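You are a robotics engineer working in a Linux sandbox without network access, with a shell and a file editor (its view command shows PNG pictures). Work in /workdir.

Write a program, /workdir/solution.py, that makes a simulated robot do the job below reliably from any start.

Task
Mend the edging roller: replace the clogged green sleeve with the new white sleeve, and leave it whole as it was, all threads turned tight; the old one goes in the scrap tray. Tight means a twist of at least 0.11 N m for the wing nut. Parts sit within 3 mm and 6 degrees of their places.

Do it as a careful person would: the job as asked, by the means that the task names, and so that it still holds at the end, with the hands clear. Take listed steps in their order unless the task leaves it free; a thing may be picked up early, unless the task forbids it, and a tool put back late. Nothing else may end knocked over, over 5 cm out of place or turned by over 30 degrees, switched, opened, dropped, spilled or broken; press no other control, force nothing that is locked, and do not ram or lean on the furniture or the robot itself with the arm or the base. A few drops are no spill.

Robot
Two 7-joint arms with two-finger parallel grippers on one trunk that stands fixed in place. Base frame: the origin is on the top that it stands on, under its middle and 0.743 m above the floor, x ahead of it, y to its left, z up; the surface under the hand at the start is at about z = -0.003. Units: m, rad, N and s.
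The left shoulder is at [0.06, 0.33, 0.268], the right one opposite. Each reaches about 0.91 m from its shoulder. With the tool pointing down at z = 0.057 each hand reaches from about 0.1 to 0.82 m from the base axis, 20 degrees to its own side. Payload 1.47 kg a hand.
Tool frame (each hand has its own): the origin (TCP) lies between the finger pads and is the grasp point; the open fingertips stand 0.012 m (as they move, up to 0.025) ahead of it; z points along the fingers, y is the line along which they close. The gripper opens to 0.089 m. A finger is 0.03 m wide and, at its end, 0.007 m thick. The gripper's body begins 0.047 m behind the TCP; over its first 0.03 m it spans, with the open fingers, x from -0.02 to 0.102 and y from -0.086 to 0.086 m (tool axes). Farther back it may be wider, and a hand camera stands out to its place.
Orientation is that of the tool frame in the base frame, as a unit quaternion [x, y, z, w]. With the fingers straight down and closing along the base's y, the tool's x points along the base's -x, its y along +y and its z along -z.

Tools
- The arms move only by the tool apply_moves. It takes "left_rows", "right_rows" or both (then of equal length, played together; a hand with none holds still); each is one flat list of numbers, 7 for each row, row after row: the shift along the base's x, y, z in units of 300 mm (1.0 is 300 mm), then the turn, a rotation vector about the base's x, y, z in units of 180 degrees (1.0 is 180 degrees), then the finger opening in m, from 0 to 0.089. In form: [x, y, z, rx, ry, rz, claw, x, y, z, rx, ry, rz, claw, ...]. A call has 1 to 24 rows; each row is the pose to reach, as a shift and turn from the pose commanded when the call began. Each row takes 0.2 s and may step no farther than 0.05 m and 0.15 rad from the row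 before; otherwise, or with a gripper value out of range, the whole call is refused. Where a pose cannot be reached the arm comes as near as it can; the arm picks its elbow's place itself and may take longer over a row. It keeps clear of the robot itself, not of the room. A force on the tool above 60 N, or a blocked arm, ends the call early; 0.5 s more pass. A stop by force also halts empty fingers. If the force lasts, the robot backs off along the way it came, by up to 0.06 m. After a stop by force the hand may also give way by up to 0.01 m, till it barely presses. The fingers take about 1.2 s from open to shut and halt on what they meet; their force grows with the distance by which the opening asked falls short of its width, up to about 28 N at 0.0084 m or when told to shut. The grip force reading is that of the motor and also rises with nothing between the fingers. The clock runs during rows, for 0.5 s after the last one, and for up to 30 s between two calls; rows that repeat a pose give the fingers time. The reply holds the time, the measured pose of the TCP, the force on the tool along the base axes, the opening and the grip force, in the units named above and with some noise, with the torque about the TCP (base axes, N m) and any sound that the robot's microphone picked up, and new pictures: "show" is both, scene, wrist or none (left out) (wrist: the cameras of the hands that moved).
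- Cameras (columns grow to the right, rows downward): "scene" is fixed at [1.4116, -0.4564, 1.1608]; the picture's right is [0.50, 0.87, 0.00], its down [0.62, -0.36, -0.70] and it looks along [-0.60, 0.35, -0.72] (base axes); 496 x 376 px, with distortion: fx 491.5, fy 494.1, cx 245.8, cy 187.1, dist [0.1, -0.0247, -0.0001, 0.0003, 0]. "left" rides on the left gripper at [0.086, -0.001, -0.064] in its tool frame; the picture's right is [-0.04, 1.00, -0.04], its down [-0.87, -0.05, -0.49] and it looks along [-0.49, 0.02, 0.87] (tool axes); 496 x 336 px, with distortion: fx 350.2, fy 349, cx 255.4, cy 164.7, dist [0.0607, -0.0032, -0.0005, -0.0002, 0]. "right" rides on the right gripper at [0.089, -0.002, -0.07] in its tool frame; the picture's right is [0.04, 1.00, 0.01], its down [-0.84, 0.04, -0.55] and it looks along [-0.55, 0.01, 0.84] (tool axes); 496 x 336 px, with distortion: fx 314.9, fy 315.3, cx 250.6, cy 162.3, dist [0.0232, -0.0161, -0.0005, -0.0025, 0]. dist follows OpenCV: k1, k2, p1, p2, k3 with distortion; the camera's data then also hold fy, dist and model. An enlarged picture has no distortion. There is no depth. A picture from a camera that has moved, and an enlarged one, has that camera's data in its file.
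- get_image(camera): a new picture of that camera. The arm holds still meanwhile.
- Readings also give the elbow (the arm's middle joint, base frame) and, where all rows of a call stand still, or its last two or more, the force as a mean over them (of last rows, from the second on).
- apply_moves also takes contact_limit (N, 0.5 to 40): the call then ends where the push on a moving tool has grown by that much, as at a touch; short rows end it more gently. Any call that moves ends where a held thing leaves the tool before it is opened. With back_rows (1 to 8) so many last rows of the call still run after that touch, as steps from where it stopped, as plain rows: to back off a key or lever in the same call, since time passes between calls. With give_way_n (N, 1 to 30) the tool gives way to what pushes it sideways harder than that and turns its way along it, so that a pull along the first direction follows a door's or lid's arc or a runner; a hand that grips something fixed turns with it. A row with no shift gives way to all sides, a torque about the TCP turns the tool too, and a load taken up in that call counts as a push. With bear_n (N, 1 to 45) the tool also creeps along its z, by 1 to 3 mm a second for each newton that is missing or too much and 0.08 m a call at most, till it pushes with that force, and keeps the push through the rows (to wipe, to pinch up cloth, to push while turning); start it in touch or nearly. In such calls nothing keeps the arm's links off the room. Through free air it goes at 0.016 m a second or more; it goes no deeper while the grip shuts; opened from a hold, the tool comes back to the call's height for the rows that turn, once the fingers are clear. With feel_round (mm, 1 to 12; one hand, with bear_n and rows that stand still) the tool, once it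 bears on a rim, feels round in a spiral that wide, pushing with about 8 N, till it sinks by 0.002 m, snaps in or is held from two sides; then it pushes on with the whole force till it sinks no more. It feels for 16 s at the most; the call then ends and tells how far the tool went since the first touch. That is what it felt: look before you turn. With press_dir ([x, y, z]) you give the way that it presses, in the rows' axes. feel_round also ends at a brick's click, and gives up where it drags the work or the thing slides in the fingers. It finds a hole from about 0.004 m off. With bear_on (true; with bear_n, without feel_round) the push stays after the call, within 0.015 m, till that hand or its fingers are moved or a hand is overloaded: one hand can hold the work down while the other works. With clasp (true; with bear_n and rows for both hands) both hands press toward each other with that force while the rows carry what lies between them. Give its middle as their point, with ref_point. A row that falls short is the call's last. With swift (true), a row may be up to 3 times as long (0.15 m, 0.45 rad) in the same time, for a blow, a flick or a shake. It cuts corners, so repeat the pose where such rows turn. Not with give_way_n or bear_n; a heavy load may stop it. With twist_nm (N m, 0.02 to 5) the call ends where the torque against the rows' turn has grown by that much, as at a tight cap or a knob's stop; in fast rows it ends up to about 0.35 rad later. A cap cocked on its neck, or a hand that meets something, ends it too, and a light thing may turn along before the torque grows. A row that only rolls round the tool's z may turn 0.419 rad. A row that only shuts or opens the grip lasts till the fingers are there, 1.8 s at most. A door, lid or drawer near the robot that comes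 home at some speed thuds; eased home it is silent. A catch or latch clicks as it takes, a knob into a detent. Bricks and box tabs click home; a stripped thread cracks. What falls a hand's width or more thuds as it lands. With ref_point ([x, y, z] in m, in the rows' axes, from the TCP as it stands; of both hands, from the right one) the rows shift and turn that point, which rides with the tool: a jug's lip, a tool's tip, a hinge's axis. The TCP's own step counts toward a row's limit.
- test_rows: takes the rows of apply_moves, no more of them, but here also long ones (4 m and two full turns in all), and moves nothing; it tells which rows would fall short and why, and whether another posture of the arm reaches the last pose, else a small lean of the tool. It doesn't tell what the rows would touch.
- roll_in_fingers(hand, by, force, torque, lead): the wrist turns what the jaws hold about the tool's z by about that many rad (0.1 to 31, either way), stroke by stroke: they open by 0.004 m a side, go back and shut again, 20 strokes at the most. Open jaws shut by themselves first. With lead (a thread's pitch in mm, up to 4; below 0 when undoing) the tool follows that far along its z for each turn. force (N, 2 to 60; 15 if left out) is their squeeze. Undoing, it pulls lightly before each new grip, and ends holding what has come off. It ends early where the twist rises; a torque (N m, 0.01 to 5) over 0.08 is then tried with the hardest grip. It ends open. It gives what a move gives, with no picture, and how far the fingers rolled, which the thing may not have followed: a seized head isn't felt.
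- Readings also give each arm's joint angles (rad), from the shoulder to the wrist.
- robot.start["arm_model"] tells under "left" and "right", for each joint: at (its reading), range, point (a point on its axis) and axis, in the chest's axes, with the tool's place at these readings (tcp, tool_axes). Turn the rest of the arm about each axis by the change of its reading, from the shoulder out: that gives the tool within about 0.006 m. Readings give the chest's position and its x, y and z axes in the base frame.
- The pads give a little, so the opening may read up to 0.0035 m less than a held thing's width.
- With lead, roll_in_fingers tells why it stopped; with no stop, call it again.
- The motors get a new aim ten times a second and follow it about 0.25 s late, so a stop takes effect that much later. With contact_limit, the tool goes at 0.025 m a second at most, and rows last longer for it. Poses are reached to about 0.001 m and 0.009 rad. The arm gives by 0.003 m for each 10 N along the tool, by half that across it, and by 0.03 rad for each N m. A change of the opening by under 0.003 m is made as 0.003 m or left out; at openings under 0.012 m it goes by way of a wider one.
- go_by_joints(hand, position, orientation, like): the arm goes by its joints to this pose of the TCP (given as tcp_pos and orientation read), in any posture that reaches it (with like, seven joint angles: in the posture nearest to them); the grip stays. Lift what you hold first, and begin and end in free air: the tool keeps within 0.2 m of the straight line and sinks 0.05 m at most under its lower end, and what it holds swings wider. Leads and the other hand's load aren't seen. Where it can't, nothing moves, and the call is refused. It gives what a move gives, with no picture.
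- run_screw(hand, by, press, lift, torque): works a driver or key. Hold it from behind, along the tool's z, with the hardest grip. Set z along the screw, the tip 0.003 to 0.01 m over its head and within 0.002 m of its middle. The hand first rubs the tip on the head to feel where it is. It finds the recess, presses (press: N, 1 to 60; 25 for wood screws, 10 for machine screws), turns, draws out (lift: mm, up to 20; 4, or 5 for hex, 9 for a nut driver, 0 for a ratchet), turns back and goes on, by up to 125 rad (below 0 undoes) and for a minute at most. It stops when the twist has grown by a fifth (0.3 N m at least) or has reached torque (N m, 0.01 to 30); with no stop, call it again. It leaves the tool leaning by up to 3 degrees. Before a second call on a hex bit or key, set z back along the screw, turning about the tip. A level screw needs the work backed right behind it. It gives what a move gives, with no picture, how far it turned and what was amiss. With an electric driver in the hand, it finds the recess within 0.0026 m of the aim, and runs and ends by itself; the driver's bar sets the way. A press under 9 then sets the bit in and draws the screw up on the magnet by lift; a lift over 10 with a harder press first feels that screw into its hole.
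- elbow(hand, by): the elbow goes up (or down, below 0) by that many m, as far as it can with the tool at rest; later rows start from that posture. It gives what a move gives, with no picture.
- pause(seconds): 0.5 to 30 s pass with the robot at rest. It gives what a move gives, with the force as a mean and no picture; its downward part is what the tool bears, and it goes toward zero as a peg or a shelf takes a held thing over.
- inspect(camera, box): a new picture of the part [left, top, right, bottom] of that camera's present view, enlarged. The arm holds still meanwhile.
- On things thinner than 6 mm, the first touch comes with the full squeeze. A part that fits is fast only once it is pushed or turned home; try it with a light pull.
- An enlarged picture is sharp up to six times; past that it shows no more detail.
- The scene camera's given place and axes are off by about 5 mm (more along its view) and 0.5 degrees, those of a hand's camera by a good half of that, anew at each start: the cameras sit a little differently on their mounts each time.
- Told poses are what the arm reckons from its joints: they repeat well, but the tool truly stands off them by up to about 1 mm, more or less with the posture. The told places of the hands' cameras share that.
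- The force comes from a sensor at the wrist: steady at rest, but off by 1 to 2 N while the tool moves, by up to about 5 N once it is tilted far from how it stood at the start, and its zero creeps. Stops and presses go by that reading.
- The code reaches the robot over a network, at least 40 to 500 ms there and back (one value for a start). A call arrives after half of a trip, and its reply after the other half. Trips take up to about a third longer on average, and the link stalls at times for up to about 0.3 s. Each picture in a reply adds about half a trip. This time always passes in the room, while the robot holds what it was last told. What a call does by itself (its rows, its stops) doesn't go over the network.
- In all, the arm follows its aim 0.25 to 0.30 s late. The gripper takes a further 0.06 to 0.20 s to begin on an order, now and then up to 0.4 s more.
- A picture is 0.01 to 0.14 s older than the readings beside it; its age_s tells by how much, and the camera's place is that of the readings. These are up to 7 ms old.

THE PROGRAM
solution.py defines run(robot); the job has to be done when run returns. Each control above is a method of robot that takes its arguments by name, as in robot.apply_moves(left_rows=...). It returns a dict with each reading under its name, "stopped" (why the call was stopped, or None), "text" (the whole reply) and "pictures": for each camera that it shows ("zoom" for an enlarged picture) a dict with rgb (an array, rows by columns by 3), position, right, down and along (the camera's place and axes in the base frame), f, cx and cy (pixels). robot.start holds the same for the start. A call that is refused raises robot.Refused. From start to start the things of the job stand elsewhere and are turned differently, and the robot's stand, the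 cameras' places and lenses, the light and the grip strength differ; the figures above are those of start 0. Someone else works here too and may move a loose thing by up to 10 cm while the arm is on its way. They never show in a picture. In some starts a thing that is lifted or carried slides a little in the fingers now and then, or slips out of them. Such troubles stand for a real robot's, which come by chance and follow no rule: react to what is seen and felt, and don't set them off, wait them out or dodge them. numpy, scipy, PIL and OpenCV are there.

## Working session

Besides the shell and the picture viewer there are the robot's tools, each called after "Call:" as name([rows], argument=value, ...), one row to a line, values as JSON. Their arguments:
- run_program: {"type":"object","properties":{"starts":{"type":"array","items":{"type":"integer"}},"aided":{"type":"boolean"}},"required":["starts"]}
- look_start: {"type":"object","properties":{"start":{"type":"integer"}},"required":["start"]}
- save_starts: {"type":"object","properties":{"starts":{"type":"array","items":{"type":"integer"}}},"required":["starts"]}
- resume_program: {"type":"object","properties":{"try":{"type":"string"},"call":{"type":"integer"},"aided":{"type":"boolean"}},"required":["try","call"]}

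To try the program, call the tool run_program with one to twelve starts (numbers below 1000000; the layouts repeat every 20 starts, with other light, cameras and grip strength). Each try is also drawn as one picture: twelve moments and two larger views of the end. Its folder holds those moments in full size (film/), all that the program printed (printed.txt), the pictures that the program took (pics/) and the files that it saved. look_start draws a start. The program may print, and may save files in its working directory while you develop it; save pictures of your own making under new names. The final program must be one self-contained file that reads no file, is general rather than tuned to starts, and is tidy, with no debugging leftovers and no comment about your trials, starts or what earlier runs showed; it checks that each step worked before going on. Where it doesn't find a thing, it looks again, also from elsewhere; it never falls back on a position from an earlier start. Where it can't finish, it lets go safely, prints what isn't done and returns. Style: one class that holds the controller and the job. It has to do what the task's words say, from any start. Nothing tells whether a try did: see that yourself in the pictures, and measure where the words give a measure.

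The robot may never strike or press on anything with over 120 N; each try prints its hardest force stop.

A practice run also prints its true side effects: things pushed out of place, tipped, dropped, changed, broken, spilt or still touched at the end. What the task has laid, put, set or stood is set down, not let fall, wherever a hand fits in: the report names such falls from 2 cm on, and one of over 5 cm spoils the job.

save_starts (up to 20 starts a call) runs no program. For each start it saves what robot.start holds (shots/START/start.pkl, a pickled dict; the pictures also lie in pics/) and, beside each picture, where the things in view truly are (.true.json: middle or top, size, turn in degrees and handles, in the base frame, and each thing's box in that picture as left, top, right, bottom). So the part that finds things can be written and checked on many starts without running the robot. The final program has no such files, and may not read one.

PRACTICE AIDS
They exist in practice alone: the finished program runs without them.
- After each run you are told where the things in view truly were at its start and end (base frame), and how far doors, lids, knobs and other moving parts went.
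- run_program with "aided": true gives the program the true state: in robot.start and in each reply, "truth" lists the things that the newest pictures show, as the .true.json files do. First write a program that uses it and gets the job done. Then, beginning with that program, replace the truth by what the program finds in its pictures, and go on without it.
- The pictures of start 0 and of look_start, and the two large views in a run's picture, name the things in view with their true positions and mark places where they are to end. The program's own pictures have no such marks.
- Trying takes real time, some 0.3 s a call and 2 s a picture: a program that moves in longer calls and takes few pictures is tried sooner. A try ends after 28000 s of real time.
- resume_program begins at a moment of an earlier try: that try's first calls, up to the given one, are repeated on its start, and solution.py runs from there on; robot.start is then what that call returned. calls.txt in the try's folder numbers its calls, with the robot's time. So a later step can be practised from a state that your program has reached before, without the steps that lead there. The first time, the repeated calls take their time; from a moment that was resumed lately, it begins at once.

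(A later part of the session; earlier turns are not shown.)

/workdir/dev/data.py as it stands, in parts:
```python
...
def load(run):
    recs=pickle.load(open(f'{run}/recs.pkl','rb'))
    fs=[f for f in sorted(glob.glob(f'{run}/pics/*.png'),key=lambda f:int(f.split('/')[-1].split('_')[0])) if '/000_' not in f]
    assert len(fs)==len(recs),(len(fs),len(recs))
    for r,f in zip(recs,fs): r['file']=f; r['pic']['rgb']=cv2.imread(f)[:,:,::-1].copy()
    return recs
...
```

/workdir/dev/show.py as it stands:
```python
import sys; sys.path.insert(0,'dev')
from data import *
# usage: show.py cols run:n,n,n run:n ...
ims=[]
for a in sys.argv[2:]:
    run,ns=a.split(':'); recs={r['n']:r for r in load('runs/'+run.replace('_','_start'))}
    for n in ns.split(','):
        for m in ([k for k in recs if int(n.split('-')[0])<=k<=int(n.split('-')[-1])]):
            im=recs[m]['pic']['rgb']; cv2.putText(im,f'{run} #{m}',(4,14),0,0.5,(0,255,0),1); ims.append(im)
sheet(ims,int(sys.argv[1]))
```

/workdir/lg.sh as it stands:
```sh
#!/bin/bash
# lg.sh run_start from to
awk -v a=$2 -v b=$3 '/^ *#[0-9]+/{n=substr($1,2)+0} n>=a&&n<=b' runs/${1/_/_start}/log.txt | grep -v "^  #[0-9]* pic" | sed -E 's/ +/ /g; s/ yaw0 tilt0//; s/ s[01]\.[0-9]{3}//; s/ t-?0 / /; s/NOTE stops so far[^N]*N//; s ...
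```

Call:
run_program(starts=[101,102,105,106,112,113,114,115,116,117,118,119], aided=true)

```text
start 101: the program ran to its end; ended at 734 s after 399 calls; force stops 0; side effects: none; picture: runs/016_start101/film.png
truly, at the start (base frame, m): new white sleeve middle [0.388, 0.12, 0.05], turned 138.0 degrees; black end plug middle [0.527, -0.012, 0.134], turned -5.0 degrees; yellow edge guard middle [0.527, -0.012, 0.152], turned -5.0 degrees; brass spacer middle [0.527, -0.012, 0.162], turned -5.0 degrees; wing nut middle [0.527, -0.012, 0.177], turned -5.0 degrees; clogged green sleeve middle [0.527, -0.012, 0.088], turned -5.0 degrees; roller scrap top [0.856, -0.042, 0.005], turned -5.0 degrees; repair board middle [0.558, -0.015, -0.002], turned -5.0 degrees
truly, at the end (base frame, m): new white sleeve middle [0.526, -0.011, 0.087], turned 138.0 degrees; black end plug middle [0.526, -0.012, 0.134], turned -115.0 degrees; yellow edge guard middle [0.527, -0.012, 0.151], turned -10.0 degrees; brass spacer middle [0.527, -0.012, 0.162], turned 126.0 degrees; wing nut middle [0.526, -0.012, 0.177], turned 96.0 degrees; clogged green sleeve middle [0.844, -0.059, 0.054], turned -21.0 degrees; roller scrap top [0.857, -0.041, 0.005], turned -5.0 degrees
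calls 399 pics 76 real 1256 cpu 16

start 102: the program ran to its end; ended at 959 s after 440 calls; force stops 0; side effects: none; picture: runs/016_start102/film.png
truly, at the start (base frame, m): new white sleeve middle [0.273, 0.141, 0.055], turned 131.0 degrees; yellow edge guard middle [0.381, 0.025, 0.157], turned 5.0 degrees; brass spacer middle [0.381, 0.025, 0.168], turned 5.0 degrees; wing nut middle [0.381, 0.025, 0.183], turned 5.0 degrees; clogged green sleeve middle [0.381, 0.025, 0.093], turned 5.0 degrees; roller scrap top [0.706, 0.056, 0.01], turned 5.0 degrees; clamped roller frame middle [0.48, 0.035, 0.095], turned 5.0 degrees; repair board middle [0.415, 0.029, 0.003], turned 5.0 degrees
truly, at the end (base frame, m): new white sleeve middle [0.381, 0.025, 0.093], turned 131.0 degrees; yellow edge guard middle [0.381, 0.025, 0.157], turned 8.0 degrees; brass spacer middle [0.381, 0.025, 0.168], turned -21.0 degrees; wing nut middle [0.381, 0.025, 0.183], turned 142.0 degrees; clogged green sleeve middle [0.692, 0.037, 0.059], turned -11.0 degrees; roller scrap top [0.706, 0.056, 0.01], turned 5.0 degrees; clamped roller frame middle [0.48, 0.034, 0.095], turned 6.0 degrees; repair board middle [0.415, 0.028, 0.003], turned 5.0 degrees
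#238 the plug has been moved
calls 440 pics 104 real 1450 cpu 27

start 105: the program ran to its end; ended at 722 s after 363 calls; force stops 0; side effects: none; picture: runs/016_start105/film.png
truly, at the start (base frame, m): new white sleeve middle [0.252, 0.027, 0.051], turned -175.0 degrees; black end plug middle [0.413, -0.002, 0.132], turned 2.0 degrees; yellow edge guard middle [0.413, -0.002, 0.149], turned 2.0 degrees; brass spacer middle [0.413, -0.002, 0.159], turned 2.0 degrees; wing nut middle [0.413, -0.002, 0.175], turned 180.0 degrees; clogged green sleeve middle [0.413, -0.002, 0.087], turned 2.0 degrees; roller scrap top [0.743, 0.009, 0.008], turned 2.0 degrees; clamped roller frame middle [0.507, 0.001, 0.089], turned 2.0 degrees; repair board middle [0.439, -0.001, 0.001], turned 2.0 degrees; leaflet middle [0.719, 0.277, 0.131], turned 5.0 degrees
truly, at the end (base frame, m): new white sleeve middle [0.413, -0.003, 0.087], turned -175.0 degrees; black end plug middle [0.413, -0.003, 0.132], turned -89.0 degrees; yellow edge guard middle [0.413, -0.003, 0.149], turned 2.0 degrees; brass spacer middle [0.413, -0.003, 0.159], turned -30.0 degrees; wing nut middle [0.413, -0.002, 0.174], turned 56.0 degrees; clogged green sleeve middle [0.735, -0.012, 0.056], turned -14.0 degrees; roller scrap top [0.744, 0.009, 0.008], turned 2.0 degrees
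calls 363 pics 73 real 1396 cpu 18

start 106: the program ran to its end; ended at 808 s after 394 calls; force stops 1, the hardest at 60 N; side effects: none; picture: runs/016_start106/film.png
truly, at the start (base frame, m): new white sleeve middle [0.352, 0.025, 0.055], turned -31.0 degrees; grey inner hub middle [0.488, -0.016, 0.048], turned -2.0 degrees; black end plug middle [0.488, -0.016, 0.141], turned -2.0 degrees; yellow edge guard middle [0.488, -0.016, 0.159], turned -2.0 degrees; brass spacer middle [0.488, -0.016, 0.17], turned -2.0 degrees; wing nut middle [0.488, -0.016, 0.188], turned 51.0 degrees; clogged green sleeve middle [0.488, -0.016, 0.093], turned -2.0 degrees; roller scrap top [0.826, -0.025, 0.008], turned -2.0 degrees; repair board middle [0.521, -0.016, 0.001], turned -2.0 degrees; clamped roller frame middle [0.59, -0.018, 0.095], turned -2.0 degrees
truly, at the end (base frame, m): new white sleeve middle [0.487, -0.015, 0.093], turned -36.0 degrees; grey inner hub middle [0.487, -0.015, 0.048], turned 5.0 degrees; black end plug middle [0.487, -0.015, 0.141], turned -89.0 degrees; yellow edge guard middle [0.488, -0.014, 0.159], turned -54.0 degrees; brass spacer middle [0.488, -0.015, 0.17], turned 129.0 degrees; wing nut middle [0.488, -0.015, 0.186], turned 60.0 degrees; clogged green sleeve middle [0.817, -0.037, 0.059], turned -14.0 degrees; roller scrap top [0.826, -0.025, 0.008], turned -2.0 degrees
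#124 the guard sticks on the axle
calls 394 pics 69 real 1293 cpu 16

start 112: the program ran to its end; ended at 716 s after 403 calls; force stops 0; side effects: none; picture: runs/016_start112/film.png
truly, at the start (base frame, m): new white sleeve middle [0.401, 0.137, 0.044], turned 166.0 degrees; yellow edge guard middle [0.432, 0.03, 0.139], turned 3.0 degrees; brass spacer middle [0.432, 0.03, 0.149], turned 3.0 degrees; wing nut middle [0.432, 0.03, 0.164], turned 3.0 degrees; clogged green sleeve middle [0.432, 0.03, 0.079], turned 3.0 degrees; roller scrap top [0.757, 0.046, 0.001], turned 3.0 degrees; repair board middle [0.458, 0.032, -0.005], turned 3.0 degrees; clamped roller frame middle [0.525, 0.035, 0.081], turned 3.0 degrees
truly, at the end (base frame, m): new white sleeve middle [0.432, 0.03, 0.079], turned 166.0 degrees; yellow edge guard middle [0.432, 0.029, 0.139], turned 5.0 degrees; brass spacer middle [0.432, 0.029, 0.149], turned -30.0 degrees; wing nut middle [0.432, 0.03, 0.164], turned 115.0 degrees; clogged green sleeve middle [0.753, 0.03, 0.047], turned -13.0 degrees; roller scrap top [0.757, 0.046, 0.001], turned 3.0 degrees; repair board middle [0.458, 0.032, -0.005], turned 3.0 degrees; clamped roller frame middle [0.524, 0.034, 0.081], turned 3.0 degrees
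#296 the nut has been moved
calls 403 pics 90 real 1145 cpu 24

start 113: the program ran to its end; ended at 946 s after 528 calls; force stops 1, the hardest at 60 N; side effects: none; picture: runs/016_start113/film.png
truly, at the start (base frame, m): new white sleeve middle [0.333, 0.147, 0.052], turned 118.0 degrees; yellow edge guard middle [0.418, 0.051, 0.16], turned 5.0 degrees; brass spacer middle [0.418, 0.051, 0.171], turned 5.0 degrees; wing nut middle [0.418, 0.051, 0.188], turned 5.0 degrees; clogged green sleeve middle [0.418, 0.051, 0.092], turned 5.0 degrees; roller scrap top [0.75, 0.082, 0.004], turned 5.0 degrees
truly, at the end (base frame, m): new white sleeve middle [0.418, 0.051, 0.092], turned 115.0 degrees; yellow edge guard middle [0.419, 0.051, 0.16], turned -15.0 degrees; brass spacer middle [0.419, 0.051, 0.171], turned -45.0 degrees; wing nut middle [0.418, 0.051, 0.188], turned 48.0 degrees; clogged green sleeve middle [0.741, 0.067, 0.056], turned -11.0 degrees; roller scrap top [0.751, 0.082, 0.004], turned 5.0 degrees; repair board middle [0.458, 0.054, -0.004], turned 5.0 degrees; clamped roller frame middle [0.523, 0.06, 0.094], turned 5.0 degrees
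#163 the plug slipped out of the fingers
#256 the plug has been moved
#273 the plug has been moved
#290 the plug has been moved
#307 the plug has been moved
#324 the plug has been moved
#341 the plug has been moved
#358 the plug has been moved
calls 528 pics 129 real 1447 cpu 21

start 114: the program ran to its end; ended at 866 s after 466 calls; force stops 0; side effects: none; picture: runs/016_start114/film.png
truly, at the start (base frame, m): new white sleeve middle [0.447, 0.06, 0.043], turned -3.0 degrees; yellow edge guard middle [0.485, -0.039, 0.141], turned -3.0 degrees; brass spacer middle [0.485, -0.039, 0.151], turned -3.0 degrees; wing nut middle [0.485, -0.039, 0.165], turned -3.0 degrees; clogged green sleeve middle [0.485, -0.039, 0.079], turned -3.0 degrees; roller scrap top [0.811, -0.059, 0.0], turned -3.0 degrees; repair board middle [0.513, -0.041, -0.007], turned -3.0 degrees
truly, at the end (base frame, m): new white sleeve middle [0.486, -0.04, 0.079], turned 3.0 degrees; yellow edge guard middle [0.486, -0.04, 0.14], turned 14.0 degrees; brass spacer middle [0.486, -0.04, 0.15], turned -41.0 degrees; wing nut middle [0.486, -0.039, 0.165], turned 81.0 degrees; clogged green sleeve middle [0.801, -0.073, 0.047], turned -18.0 degrees; roller scrap top [0.811, -0.059, 0.0], turned -3.0 degrees
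#174 the plug slipped out of the fingers
#337 the spacer has been moved
calls 466 pics 128 real 1624 cpu 21

start 115: the program ran to its end; ended at 742 s after 373 calls; force stops 0; side effects: none; picture: runs/016_start115/film.png
truly, at the start (base frame, m): new white sleeve middle [0.291, 0.069, 0.045], turned 41.0 degrees; black end plug middle [0.426, 0.027, 0.127], turned 0.0 degrees; yellow edge guard middle [0.426, 0.027, 0.144], turned 0.0 degrees; brass spacer middle [0.426, 0.027, 0.154], turned 0.0 degrees; wing nut middle [0.426, 0.027, 0.17], turned 17.0 degrees; clogged green sleeve middle [0.426, 0.027, 0.082], turned 0.0 degrees; roller scrap top [0.761, 0.03, 0.001], turned 0.0 degrees; clamped roller frame middle [0.522, 0.028, 0.084], turned 0.0 degrees; repair board middle [0.452, 0.027, -0.006], turned 0.0 degrees; leaflet middle [0.767, 0.304, 0.124], turned 5.0 degrees
truly, at the end (base frame, m): new white sleeve middle [0.426, 0.026, 0.081], turned 42.0 degrees; black end plug middle [0.426, 0.026, 0.127], turned -92.0 degrees; yellow edge guard middle [0.426, 0.026, 0.144], turned 2.0 degrees; brass spacer middle [0.426, 0.027, 0.154], turned -44.0 degrees; wing nut middle [0.426, 0.026, 0.169], turned 158.0 degrees; clogged green sleeve middle [0.749, 0.012, 0.049], turned -17.0 degrees; roller scrap top [0.761, 0.03, 0.001], turned 0.0 degrees; repair board middle [0.452, 0.027, -0.006], turned 0.0 degrees
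calls 373 pics 74 real 1169 cpu 16

start 116: the program ran to its end; ended at 710 s after 386 calls; force stops 0; side effects: none; picture: runs/016_start116/film.png
truly, at the start (base frame, m): new white sleeve middle [0.4, 0.146, 0.052], turned -83.0 degrees; black end plug middle [0.466, 0.038, 0.131], turned 3.0 degrees; yellow edge guard middle [0.466, 0.038, 0.147], turned 3.0 degrees; brass spacer middle [0.466, 0.038, 0.156], turned 3.0 degrees; wing nut middle [0.466, 0.038, 0.171], turned 3.0 degrees; clogged green sleeve middle [0.466, 0.038, 0.087], turned 3.0 degrees; roller scrap top [0.789, 0.054, 0.009], turned 3.0 degrees; repair board middle [0.492, 0.039, 0.002], turned 3.0 degrees; clamped roller frame middle [0.558, 0.042, 0.089], turned 3.0 degrees
truly, at the end (base frame, m): new white sleeve middle [0.467, 0.037, 0.087], turned -81.0 degrees; black end plug middle [0.467, 0.037, 0.131], turned -86.0 degrees; yellow edge guard middle [0.467, 0.038, 0.147], turned 7.0 degrees; brass spacer middle [0.467, 0.038, 0.156], turned -41.0 degrees; wing nut middle [0.466, 0.037, 0.171], turned 82.0 degrees; clogged green sleeve middle [0.782, 0.037, 0.055], turned -11.0 degrees; roller scrap top [0.789, 0.053, 0.009], turned 3.0 degrees; repair board middle [0.492, 0.039, 0.002], turned 3.0 degrees
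calls 386 pics 73 real 1217 cpu 16

start 117: the program ran to its end; ended at 2578 s after 2339 calls; force stops 0; side effects: roller nut was dropped, not set down; picture: runs/016_start117/film.png
truly, at the start (base frame, m): new white sleeve middle [0.406, 0.145, 0.056], turned -35.0 degrees; yellow edge guard middle [0.424, 0.044, 0.162], turned 3.0 degrees; brass spacer middle [0.424, 0.044, 0.173], turned 3.0 degrees; wing nut middle [0.424, 0.044, 0.189], turned 3.0 degrees; clogged green sleeve middle [0.424, 0.044, 0.095], turned 3.0 degrees; roller scrap top [0.751, 0.062, 0.009], turned 3.0 degrees; repair board middle [0.461, 0.046, 0.002], turned 3.0 degrees; clamped roller frame middle [0.526, 0.049, 0.097], turned 3.0 degrees
truly, at the end (base frame, m): new white sleeve middle [0.406, 0.145, 0.056], turned -35.0 degrees; yellow edge guard middle [0.423, 0.044, 0.162], turned 3.0 degrees; brass spacer middle [0.423, 0.044, 0.172], turned 3.0 degrees; wing nut middle [0.405, -0.068, 0.012], turned -90.0 degrees; clogged green sleeve middle [0.423, 0.044, 0.095], turned 3.0 degrees; roller scrap top [0.751, 0.062, 0.009], turned 3.0 degrees; repair board middle [0.461, 0.046, 0.002], turned 3.0 degrees; clamped roller frame middle [0.526, 0.05, 0.097], turned 3.0 degrees
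#96 the nut slipped out of the fingers
#279 the nut is nowhere to be seen
#472 the nut is nowhere to be seen
#644 the nut is nowhere to be seen
#817 the nut is nowhere to be seen
#998 the nut is nowhere to be seen
#1165 the nut is nowhere to be seen
#1337 the nut is nowhere to be seen
#1514 the nut is nowhere to be seen
#1694 the nut is nowhere to be seen
#1859 the nut is nowhere to be seen
#2026 the nut is nowhere to be seen
#2177 the nut is nowhere to be seen
#2338 the nut is nowhere to be seen
Stopped, as the nut is nowhere to be seen. Not done: scrap the old sleeve, fit the new sleeve, fit the plug, fit the guard, fit the spacer, fit the nut, tighten and check the nut.
calls 2339 pics 1843 real 3497 cpu 1035

start 118: the program ran to its end; ended at 687 s after 358 calls; force stops 0; side effects: none; picture: runs/016_start118/film.png
truly, at the start (base frame, m): new white sleeve middle [0.359, 0.126, 0.045], turned 36.0 degrees; black end plug middle [0.432, 0.011, 0.125], turned -1.0 degrees; yellow edge guard middle [0.432, 0.011, 0.141], turned -1.0 degrees; brass spacer middle [0.432, 0.011, 0.151], turned -1.0 degrees; wing nut middle [0.432, 0.011, 0.166], turned -1.0 degrees; clogged green sleeve middle [0.432, 0.011, 0.08], turned -1.0 degrees; roller scrap top [0.758, 0.003, 0.001], turned -1.0 degrees; repair board middle [0.459, 0.01, -0.005], turned -1.0 degrees; clamped roller frame middle [0.526, 0.008, 0.082], turned -1.0 degrees
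truly, at the end (base frame, m): new white sleeve middle [0.431, 0.011, 0.08], turned 36.0 degrees; black end plug middle [0.431, 0.011, 0.125], turned -93.0 degrees; yellow edge guard middle [0.431, 0.011, 0.141], turned 0.0 degrees; brass spacer middle [0.431, 0.011, 0.151], turned -45.0 degrees; wing nut middle [0.431, 0.011, 0.166], turned 128.0 degrees; clogged green sleeve middle [0.75, -0.012, 0.048], turned -19.0 degrees; roller scrap top [0.758, 0.002, 0.001], turned -1.0 degrees
calls 358 pics 70 real 1104 cpu 17

start 119: the program ran to its end; ended at 769 s after 394 calls; force stops 0; side effects: none; picture: runs/016_start119/film.png
truly, at the start (base frame, m): new white sleeve middle [0.238, 0.141, 0.057], turned 142.0 degrees; yellow edge guard middle [0.411, 0.057, 0.164], turned 6.0 degrees; brass spacer middle [0.411, 0.057, 0.175], turned 6.0 degrees; wing nut middle [0.411, 0.057, 0.192], turned -75.0 degrees; clogged green sleeve middle [0.411, 0.057, 0.096], turned 6.0 degrees; roller scrap top [0.747, 0.094, 0.009], turned 6.0 degrees; repair board middle [0.447, 0.061, 0.002], turned 6.0 degrees; clamped roller frame middle [0.514, 0.068, 0.098], turned 6.0 degrees
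truly, at the end (base frame, m): new white sleeve middle [0.411, 0.056, 0.096], turned 150.0 degrees; yellow edge guard middle [0.41, 0.056, 0.163], turned -16.0 degrees; brass spacer middle [0.411, 0.056, 0.174], turned -39.0 degrees; wing nut middle [0.41, 0.056, 0.191], turned 134.0 degrees; clogged green sleeve middle [0.743, 0.078, 0.061], turned -10.0 degrees; roller scrap top [0.747, 0.094, 0.009], turned 6.0 degrees; repair board middle [0.447, 0.061, 0.002], turned 6.0 degrees; clamped roller frame middle [0.514, 0.068, 0.098], turned 6.0 degrees
calls 394 pics 74 real 1259 cpu 16
```

```bash
cd /workdir && ./lg.sh 016_117 88 97 170; echo ====114; ./lg.sh 016_114 166 175 170; echo ====113; ./lg.sh 016_113 155 164 170;  echo ===106; ./lg.sh 016_106 119 128 260; grep -h -m1 "passed its limit" runs/016_start113/log.txt | cut -c1-250
```

```text
 #88 167s L [423.6 44.1 222.6] az-128 F [-1.5 1.3 0.2] Tz -0.01 gap 3.2 
 #89 169s L [423.4 44. 223.1] az52 F [ 1.1 -0.7 -2.4] Tz -0.02 gap 3.2 
 TRUE nut [423. 44. 185.] yaw 52.0 tilt 0
 #90 173s L [422.9 43.7 223.4] az-128 F [0.3 0.1 0. ] Tz -0.01 gap 50.7 
 #91 174s L [423.1 43.9 223.3] az-128 F [ 0.3 -0.3 0. ] Tz -0.02 gap 3.2 
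 #92 177s L [423.3 44.1 226.2] az52 F [-0.1 0.1 0. ] Tz -0.01 gap 3.2 
 TRUE nut [423. 44. 187.] yaw -128.0 tilt 0
 #93 178s L [423.2 44.2 227.9] az52 F [ 0.2 0. -0.1] Tz -0.02 gap 3.2 
 TRUE nut [423. 44. 189.] yaw -128.0 tilt 0
 #94 179s L [423.2 44.2 227.7] az52 F [ 0.1 0.1 -0.1] Tz -0.02 gap 3.2 
> lift_clear (left)
 #95 180s L [423.1 44.1 246. ] az52 F [ 0.1 -0.2 -0.2] Tz -0.01 gap 3.2 
 TRUE nut [423. 44. 207.] yaw -128.0 tilt 0
> park (left)
 = free_spot (left nut) -> ([378.7 -58.5 4.8] -1.607) 
 #96 182s L [378.5 -58.9 252. ] az5 F [ 0. 0.2 -0.2] Tz -0.01 gap 0.0 STOP NOTE heard: thud : the held thing left the tool
 TRUE nut [405. -68. 0.] yaw -90.0 tilt 120
> mark_lost (nut [378.5 -58.9 252. 82. 4.1 0. ])
FAIL #96 park the nut slipped out of the fingers
> free_left_hand ()
 #97 183s L [378.7 -58.9 251.9] az5 F [-0.2 0. -0.2] Tz 0.0 gap 19.9 
> swing (left [378.5 -58.9 302. ] 0.08204 0.004079 (0.415 0.106 0.494 1.859 -0.058 1.189))
====114
 #166 322s L [484.5 -39.5 151.6] az104 F [0. 0.2 0.3] Tz -0.06 gap 41.1 
 #167 326s L [485.1 -39.5 167.7] az104 F [-1. 0.4 0. ] Tz 0.0 gap 41.1 
 TRUE plug [486. -39. 129.] yaw -3.0 tilt 0
> lift_clear (left)
 #168 329s L [485. -38.6 222.6] az104 F [-0.3 0.1 -0.3] Tz 0.0 gap 41.1 
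 TRUE plug [486. -38. 184.] yaw -3.0 tilt 0
 #169 330s R [487.6 -46.7 100.5] az-69 t-55 F [ 0.5 -0.3 -0.6] Tz 0.05 gap 70.8 J [0. 0.5 0.2 2. 1. 1.1 0.8]
 #170 332s R [ 510.4 -108.3 147.1] az-69 t-55 F [ 0.1 -0.5 -0.6] Tz 0.01 gap 70.8 J [-0. 0.4 0.1 2. 0.9 1.3 0.8]
 #171 335s R [ 360.3 -389.8 350.2] az-70 F [ 0.2 0. -0.4] Tz 0.02 gap 70.8 J [-0.2 -0.6 0. 2.2 0. 1.5 1. ]
 #172 336s R [ 360.4 -389.5 350. ] az-70 F [ 0.4 0. -0.6] Tz 0.01 gap 70.8 J [-0.2 -0.6 0. 2.2 0. 1.5 1. ]
> park (left)
 = free_spot (left plug) -> ([ 259.2 -125.6 -4.3] 0.2874) 
 #173 339s L [ 259. -126. 228.5] az17 F [-0.2 0.2 0.1] Tz 0.0 gap 41.1 
 TRUE plug [ 260. -126. 190.] yaw -91.0 tilt 0
 #174 341s L [ 259.2 -125.8 162.5] az17 F [ 0. -0.2 0.2] Tz 0.0 gap 4.5 STOP NOTE heard: thud : the held thing left the tool
 TRUE plug [ 260. -125. -4.] yaw -91.0 tilt 0
> mark_lost (plug [ 259.2 -125.8 162.5 288.9 -1.7 0. ])
FAIL #174 park the plug slipped out of the fingers
> free_left_hand ()
 #175 342s L [ 258.8 -125.6 162.3] az17 F [-0.1 0.1 0. ] Tz 0.0 gap 24.0 
====113
 #155 300s L [418. 50.3 169.2] az107 F [ 0.5 -0.2 0.2] Tz -0.01 gap 66.8 
 #156 302s L [418. 50.7 169.3] az107 F [ 0.5 -0.4 0.1] Tz -0.01 gap 47.6 
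 #157 306s L [418.4 50.3 185.5] az107 F [0.6 0.4 0. ] Tz -0.01 gap 47.6 
 TRUE plug [418. 50. 146.] yaw 6.0 tilt 0
> lift_clear (left)
 #158 310s L [417.7 50.3 246.5] az107 F [ 0.2 -0.1 -0.4] Tz 0.0 gap 47.6 
 TRUE plug [418. 51. 207.] yaw 5.0 tilt 0
 #159 311s R [420.7 42.8 117. ] az-70 t-55 F [-0.4 0. 0.5] Tz -0.03 gap 74.8 J [-0. 0.4 0.6 2.2 1.1 0.8 0.8]
 #160 312s R [442.9 -18.8 163.5] az-70 t-55 F [-0.1 0.2 0.2] Tz 0.01 gap 74.8 J [-0.2 0.3 0.5 2.2 1. 1.1 0.9]
 #161 315s R [ 359.2 -390.5 350.8] az-70 F [-0.4 0.3 0.2] Tz -0.01 gap 75.2 J [-0.5 -0.6 0.2 2.2 0.1 1.5 0.9]
 #162 316s R [ 359.4 -390.2 350.4] az-70 F [-0.3 0.5 0.3] Tz -0.01 gap 74.8 J [-0.5 -0.6 0.2 2.2 0.1 1.5 0.9]
> park (left)
 = free_spot (left plug) -> ([240.1 135.3 -1. ] -2.993) 
 #163 319s L [239.7 135.8 252.6] az19 F [ 0.5 0. -0.1] Tz 0.01 gap 26.4 STOP NOTE heard: thud : the held thing left the tool
 TRUE plug [240. 137. -1.] yaw -63.0 tilt 0
> mark_lost (plug [239.7 135.8 252.6 335.6 -0.3 0. ])
FAIL #163 park the plug slipped out of the fingers
> free_left_hand ()
 #164 321s L [239.6 135.7 252.3] az19 F [ 0.3 -0.1 0.2] Tz 0.01 gap 46.4 
===106
 #119 233s L [488.3 -15.6 246.7] az51 F [-0.2 0.8 0.3] Tz -0.01 gap 70.0 
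 refine guard at[487.9 -15.3 4.8] q0.85 0.64
 #121 235s L [488.1 -15.6 246.8] az51 F [-0.3 0.5 0.4] Tz -0.01 gap 42.8 
 #122 239s L [487.4 -15.4 183.1] az51 F [ 0.1 -0.1 0.3] Tz -0.01 gap 42.8 
 #123 240s L [487.6 -15.5 183.6] az51 F [0.1 0. 0.3] Tz -0.01 gap 23.2 
> lift_clear (left)
 #124 241s L [487.3 -15.9 184.2] az51 F [ 0.1 -0.7 0.4] Tz 0.0 gap 23.2 STOP  : the force on the tool passed its limit at 60 N (the readings are from after the stop)
FAIL #124 take_off the guard sticks on the axle
> free_left_hand ()
> lift_clear (left)
 #125 244s L [487.4 -15.7 235.6] az51 F [ 0.1 0.1 -0.1] Tz -0.01 gap 23.2 
 TRUE guard [488. -15. 205.] yaw -6.0 tilt 1
> park (left)
 = free_spot (left guard) -> ([ 324.5 -109.6 4.7] 0.05545) 
 #126 247s L [ 324.7 -109.6 247. ] az3 F [-0.4 -0.1 0.4] Tz -0.01 gap 23.2 
 TRUE guard [ 326. -109. 217.] yaw -54.0 tilt 1
 #127 249s L [ 324.2 -109.3 75.2] az3 F [-0.3 0.3 0.1] Tz 0.0 gap 23.2 
 TRUE guard [ 325. -109. 45.] yaw -54.0 tilt 1
 #128 253s L [ 324.3 -109.4 48.9] az3 F [-0.3 0. 0.4] Tz -0.01 gap 23.2 
 TRUE guard [ 325. -109. 18.] yaw -54.0 tilt 1
  #413 698s L [418.1  51.2 184.8] az-158 t-0 F [ 0.4 -0.5 -0.1] Tz 0.0 gap 23.2 STOP NOTE stops so far: 1, the hardest at 60 N stopped in row 3 (left hand): the force on the tool passed its limit at 60 N (the readings are from after the stop); the co
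```

```bash
cd /workdir && grep -h "   slide" runs/016_start*/log.txt | sed 's/new sleeve/sleeve/' | awk '{printf "%s b-t %.1f s-t %.1f %s\n",$2,$4-$8,$6-$8,$10}' | sort | awk '{a[$1]=a[$1] sprintf(" (%s %s %s)",$3,$5,$6)} END{for(k in a) print k,a[k]}'; ./lg.sh 016_113 247 257 150; ./lg.sh 016_113 186 200 150 | grep "sight\|examine"
```

```text
spacer  (-0.1 0.1 0.57) (-0.2 -1.0 0.63) (-0.4 0.0 0.56) (-0.4 0.6 0.58) (-1.2 -1.2 0.60) (-1.3 -1.3 0.54) (-1.4 -1.4 0.59) (0.1 0.7 0.57) (0.3 0.1 0.57) (0.3 0.5 0.50) (0.4 0.8 0.54) (0.5 -0.3 0.56) (0.5 0.7 0.59) (0.6 0.2 0.60) (0.8 1.2 0.48) (0.9 1.1 0.57) (1.4 0.2 0.51)
guard  (-0.1 -0.1 0.62) (-0.1 -0.7 0.65) (-0.1 0.3 0.54) (-0.2 -0.4 0.64) (-0.2 -0.6 0.67) (-0.2 0.2 0.63) (-0.2 0.6 0.59) (-0.3 0.5 0.64) (-0.8 0.0 0.65) (-1.1 -0.7 0.63) (0.0 -0.2 0.62) (0.1 0.3 0.58) (0.3 0.9 0.55) (0.5 0.3 0.60) (0.6 0.6 0.57) (0.6 0.8 0.57) (0.7 0.9 0.56) (0.8 0.2 0.67) (0.8 0.8 0.51) (0.9 1.3 0.60) (1.0 1.2 0.58) (1.0 1.4 0.62) (1.3 1.1 0.56)
nut  (-0.1 0.5 0.46) (-0.3 -0.3 0.37) (-0.5 -1.3 0.44) (0.1 -2.3 0.29) (0.1 0.5 0.34) (0.1 0.7 0.24) (0.2 0.2 0.32) (0.2 0.4 0.49) (0.6 -12.0 0.38) (0.7 0.5 0.31) (0.7 2.7 0.35) (0.8 0.0 0.28) (0.8 0.0 0.33) (2.4 0.4 0.41)
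plug  (-0.1 -1.1 0.45) (-0.1 0.5 0.43) (-0.2 0.0 0.57) (-0.4 -0.8 0.64) (-0.4 0.0 0.57) (-0.5 -0.9 0.61) (-1.2 -1.0 0.55) (-1.6 -1.2 0.55) (0.0 0.0 0.51) (0.0 0.0 0.58) (0.3 0.3 0.58) (0.4 0.2 0.51) (0.4 0.8 0.40) (0.5 -0.5 0.53) (0.5 0.5 0.53) (0.6 0.8 0.49) (0.8 0.2 0.40) (0.9 0.9 0.52) (1.2 0.6 0.56)
sleeve  (-0.1 0.1 0.71) (-0.2 -0.8 0.54) (-0.4 0.4 0.63) (-0.5 -0.3 0.59) (-0.7 -0.9 0.72) (-0.8 -1.0 0.69) (0.0 0.2 0.48) (0.1 0.7 0.47) (0.4 -0.2 0.74) (0.7 0.5 0.65) (0.9 0.7 0.54) (3.6 0.2 0.64)
 #247 446s L [239.3 135.7 298.6] az-137 F [ 0.1 -0.1 0.2] Tz 0.01 gap 88.8 J [ 1.4 -0.8 -0.4 2.5 -0.3 1.5 -1.2]
> swing (left [239.2 135.7 298.5] -2.397 0 None)
 #248 447s L [239.3 136.1 298.1] az-137 F [0.4 0.1 0.4] Tz 0.01 gap 88.8 J [ 0.8 -0.8 -0. 2.5 -0. 1.4 -1.6]
 #249 448s L [239.6 135.5 248.7] az-137 F [0.3 0.2 0.4] Tz 0.01 gap 88.8 
 = sight (plug [239.2 135.7 12.3]) -> at[238.6 136.1 0.2] yaw4 tilt0 q0.98 sc0.77 0.7
 #251 450s L [238.2 136.1 248.7] az-141 F [0.1 0. 0.1] Tz 0.01 gap 71.6 
 #252 452s L [239.1 135.8 90.4] az-140 F [ 0.6 -0.1 0.5] Tz 0.01 gap 71.6 
 = sight (plug [238.6 136.1 12.3]) -> at[239.2 136.5 0.2] yaw-8 tilt0 q0.79 sc0.46 0.57
 #254 453s L [239.3 136.7 70.4] az-140 F [ 0.3 -0.1 0.3] Tz 0.02 gap 71.6 
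 #255 455s L [239.2 136.5 39.9] az-140 F [0.2 0. 0.5] Tz 0.02 gap 71.6 
 = sight (plug [239.2 136.5 12.3]) -> None 0.41
FAIL #256 pick_up the plug has been moved
> free_left_hand ()
 #257 457s L [239. 136.8 121. ] az-140 F [0.6 0. 0.3] Tz 0.01 gap 71.6 
 = sight (plug [238.2 136.1 11.1]) -> at[238.2 136. -1. ] yaw-0 tilt0 q0.90 sc0.77 0.76
 = sight (plug [239. 136.8 11.1]) -> at[238.8 136.6 -1. ] yaw-0 tilt0 q0.95 sc0.82 0.71
 = sight (plug [239.6 134.6 11.1]) -> at[239.7 134.7 -1. ] yaw-0 tilt0 q0.85 sc0.78 0.74
 = examine (plug at[238.2 136. -1. ] yaw-0 tilt0 q0.90 sc0.77) -> at[239.2 135.7 0.2] yaw-3 tilt0 q0.39 s1.053 sc0.78 
```

```bash
cd /workdir && ./lg.sh 016_113 407 416 200; for d in runs/016_start*; do awk -v d=${d#runs/016_start} '/^ *#[0-9]+/{n=substr($1,2)} /   slide nut/{print d,n,$0}' $d/log.txt; done
```

```text
 #407 690s L [418.6 49.9 216.4] az-158 F [ 0.2 0.4 -0.1] Tz 0.01 gap 23.2 STOP
 TRUE guard [419. 50. 186.] yaw -17.0 tilt 0
> note_slide ()
 slide guard believed 185.8 seen 186.6 true 186.0 score 0.59
 #409 691s L [418.6 49.8 216.6] az-158 F [ 0.3 -0.1 -0.3] Tz 0.01 gap 23.2 STOP
> note_slide ()
 slide guard believed 186.8 seen 186.8 true 186.0 score 0.51
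> feel_for_hole (3)
 #411 695s L [417.9 50.1 184.1] az-158 F [0.7 0. 0.8] Tz 0.01 gap 23.2 STOP NOTE the left tool went since the first touch: [-0.0007, 0.0001, -0.0325] : it sank and bears again, or is held from two sid
 TRUE guard [418. 50. 154.] yaw -17.0 tilt 0
 #412 696s L [418. 50. 184.1] az-158 F [ 0.8 -0.2 0.2] Tz -0.01 gap 23.2 
 #413 698s L [418.1 51.2 184.8] az-158 F [ 0.4 -0.5 -0.1] Tz 0.0 gap 23.2 STOP  : the force on the tool passed its limit at 60 N (the readings are from after the stop)
 TRUE guard [418. 51. 156.] yaw -16.0 tilt 0
 #414 700s L [418.1 51.1 184.8] az-158 F [ 0.4 -0.2 0. ] Tz 0.0 gap 43.2 
 TRUE guard [418. 51. 154.] yaw -14.0 tilt 0
 #415 701s L [418.1 50.9 209.8] az-158 F [ 0.3 -0.2 0.1] Tz 0.0 gap 43.2 
> put_on (spacer)
> check_stack ()
 #416 702s L [417.9 49.4 248.3] az-128 F [0.4 0.2 0.2] Tz -0.01 gap 70.4 
101 332    slide nut believed 192.9 seen 193.5 true 193.0 score 0.46
102 367    slide nut believed 199.1 seen 199.5 true 199.0 score 0.34
105 293    slide nut believed 189.8 seen 189.0 true 189.0 score 0.33
105 295    slide nut believed 172.8 seen 172.0 true 172.0 score 0.28
106 305    slide nut believed 201.7 seen 201.5 true 201.0 score 0.31
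112 334    slide nut believed 179.7 seen 179.7 true 180.0 score 0.37
113 457    slide nut believed 203.2 seen 203.4 true 203.0 score 0.49
114 399    slide nut believed 180.5 seen 179.7 true 181.0 score 0.44
115 300    slide nut believed 184.6 seen 172.0 true 184.0 score 0.38
115 302    slide nut believed 168.7 seen 170.7 true 168.0 score 0.35
115 304    slide nut believed 170.4 seen 168.4 true 168.0 score 0.41
116 312    slide nut believed 187.1 seen 187.7 true 187.0 score 0.24
118 300    slide nut believed 182.1 seen 179.7 true 182.0 score 0.29
119 312    slide nut believed 206.2 seen 206.2 true 206.0 score 0.32
```

```bash
cd /workdir && cat > dev/t21.py <<'E'
import sys,pickle; sys.path[:0]=['dev','.']
from data import *
import vision as V
recs=pickle.load(open('runs/016_start117/recs.pkl','rb'))
out=[]
for r in recs[:400]:
    t=r['truth'].get('wing nut')
    if r['n']<97: continue
    p=r['pic']; A=np.column_stack([p['right'],p['down'],p['along']]); l=(np.array(t['centre'])-p['position'])@A
    u=l[:2]/l[2]*p['f']+[p['cx'],p['cy']]
    if 40<u[0]<456 and 40<u[1]<290: out.append(r['n'])
print(out,t)
s=pickle.load(open(glob.glob('shots/*/start.pkl')[0],'rb'))
m=s['arm_model']['left']; print([j['range'] for j in (m['joints'] if 'joints' in m else m)] )
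E
python3 dev/t21.py
```

```text
[107, 115, 163, 205, 206, 209, 230, 286, 287, 295, 345, 378, 379, 382, 404, 405, 479, 487, 532, 559, 562] {'name': 'wing nut', 'centre': [0.405, -0.068, 0.012], 'size': [0.038, 0.014, 0.021], 'yaw': -90.0, 'tilt': 120, 'foot_top_z': [0.0, 0.023]}Traceback (most recent call last):
  File "/workdir/dev/t21.py", line 14, in <module>
    m=s['arm_model']['left']; print([j['range'] for j in (m['joints'] if 'joints' in m else m)] )
                                     ~^^^^^^^^^
TypeError: string indices must be integers, not 'str'
```

```bash
cd /workdir && python3 - <<'E'
import pickle,glob
s=pickle.load(open(glob.glob('shots/*/start.pkl')[0],'rb'))
print(s['arm_model']['left'])
E
python3 dev/show.py 3 016_117:107,115,163,205,206,230; ls dev
```

```text
{'at': [0.9444, -0.44471, -0.30456, 1.9998, -0.1295, 1.56888, -2.474], 'range': [[-3.05433, 3.05433], [-2.02458, 2.05949], [-3.05433, 3.05433], [-0.05236, 3.15905], [-3.05433, 3.05433], [-1.65806, 3.10669], [-3.05433, 3.05433]], 'point': [[0.06, 0.33, 0.0], [0.06, 0.33, 0.0], [-0.0139, 0.4321, 0.2645], [0.0254, 0.4047, 0.2861], [0.3006, 0.2003, 0.3621], [0.3006, 0.2003, 0.3621], [0.3602, 0.1532, 0.2651]], 'axis': [[0.0, 0.0, -1.0], [0.8101, 0.5863, 0.0], [0.2522, -0.3485, -0.9028], [0.6141, 0.7786, -0.129], [-0.785, 0.6195, 0.0023], [0.6195, 0.785, 0.0002], [0.0003, -0.0005, 1.0]], 'slides': [False, False, False, False, False, False, False], 'tcp': [0.3602, 0.1533, 0.1153], 'tool_axes': [[-1.0, 0.0005, 0.0003], [0.0005, 1.0, 0.0005], [-0.0003, 0.0005, -1.0]]}
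base.py
data.py
e1.py
e2.py
e3.py
e4.py
ed.py
job.py
job_011.py
show.py
t1.py
t10.py
t11.py
t12.py
t13.py
t14.py
t15.py
t16.py
t2.py
t20.py
t21.py
t3.py
t4.py
t5.py
t6.py
t7.py
t8.py
t9.py
tail.py
vision.py
vision_011.py
```

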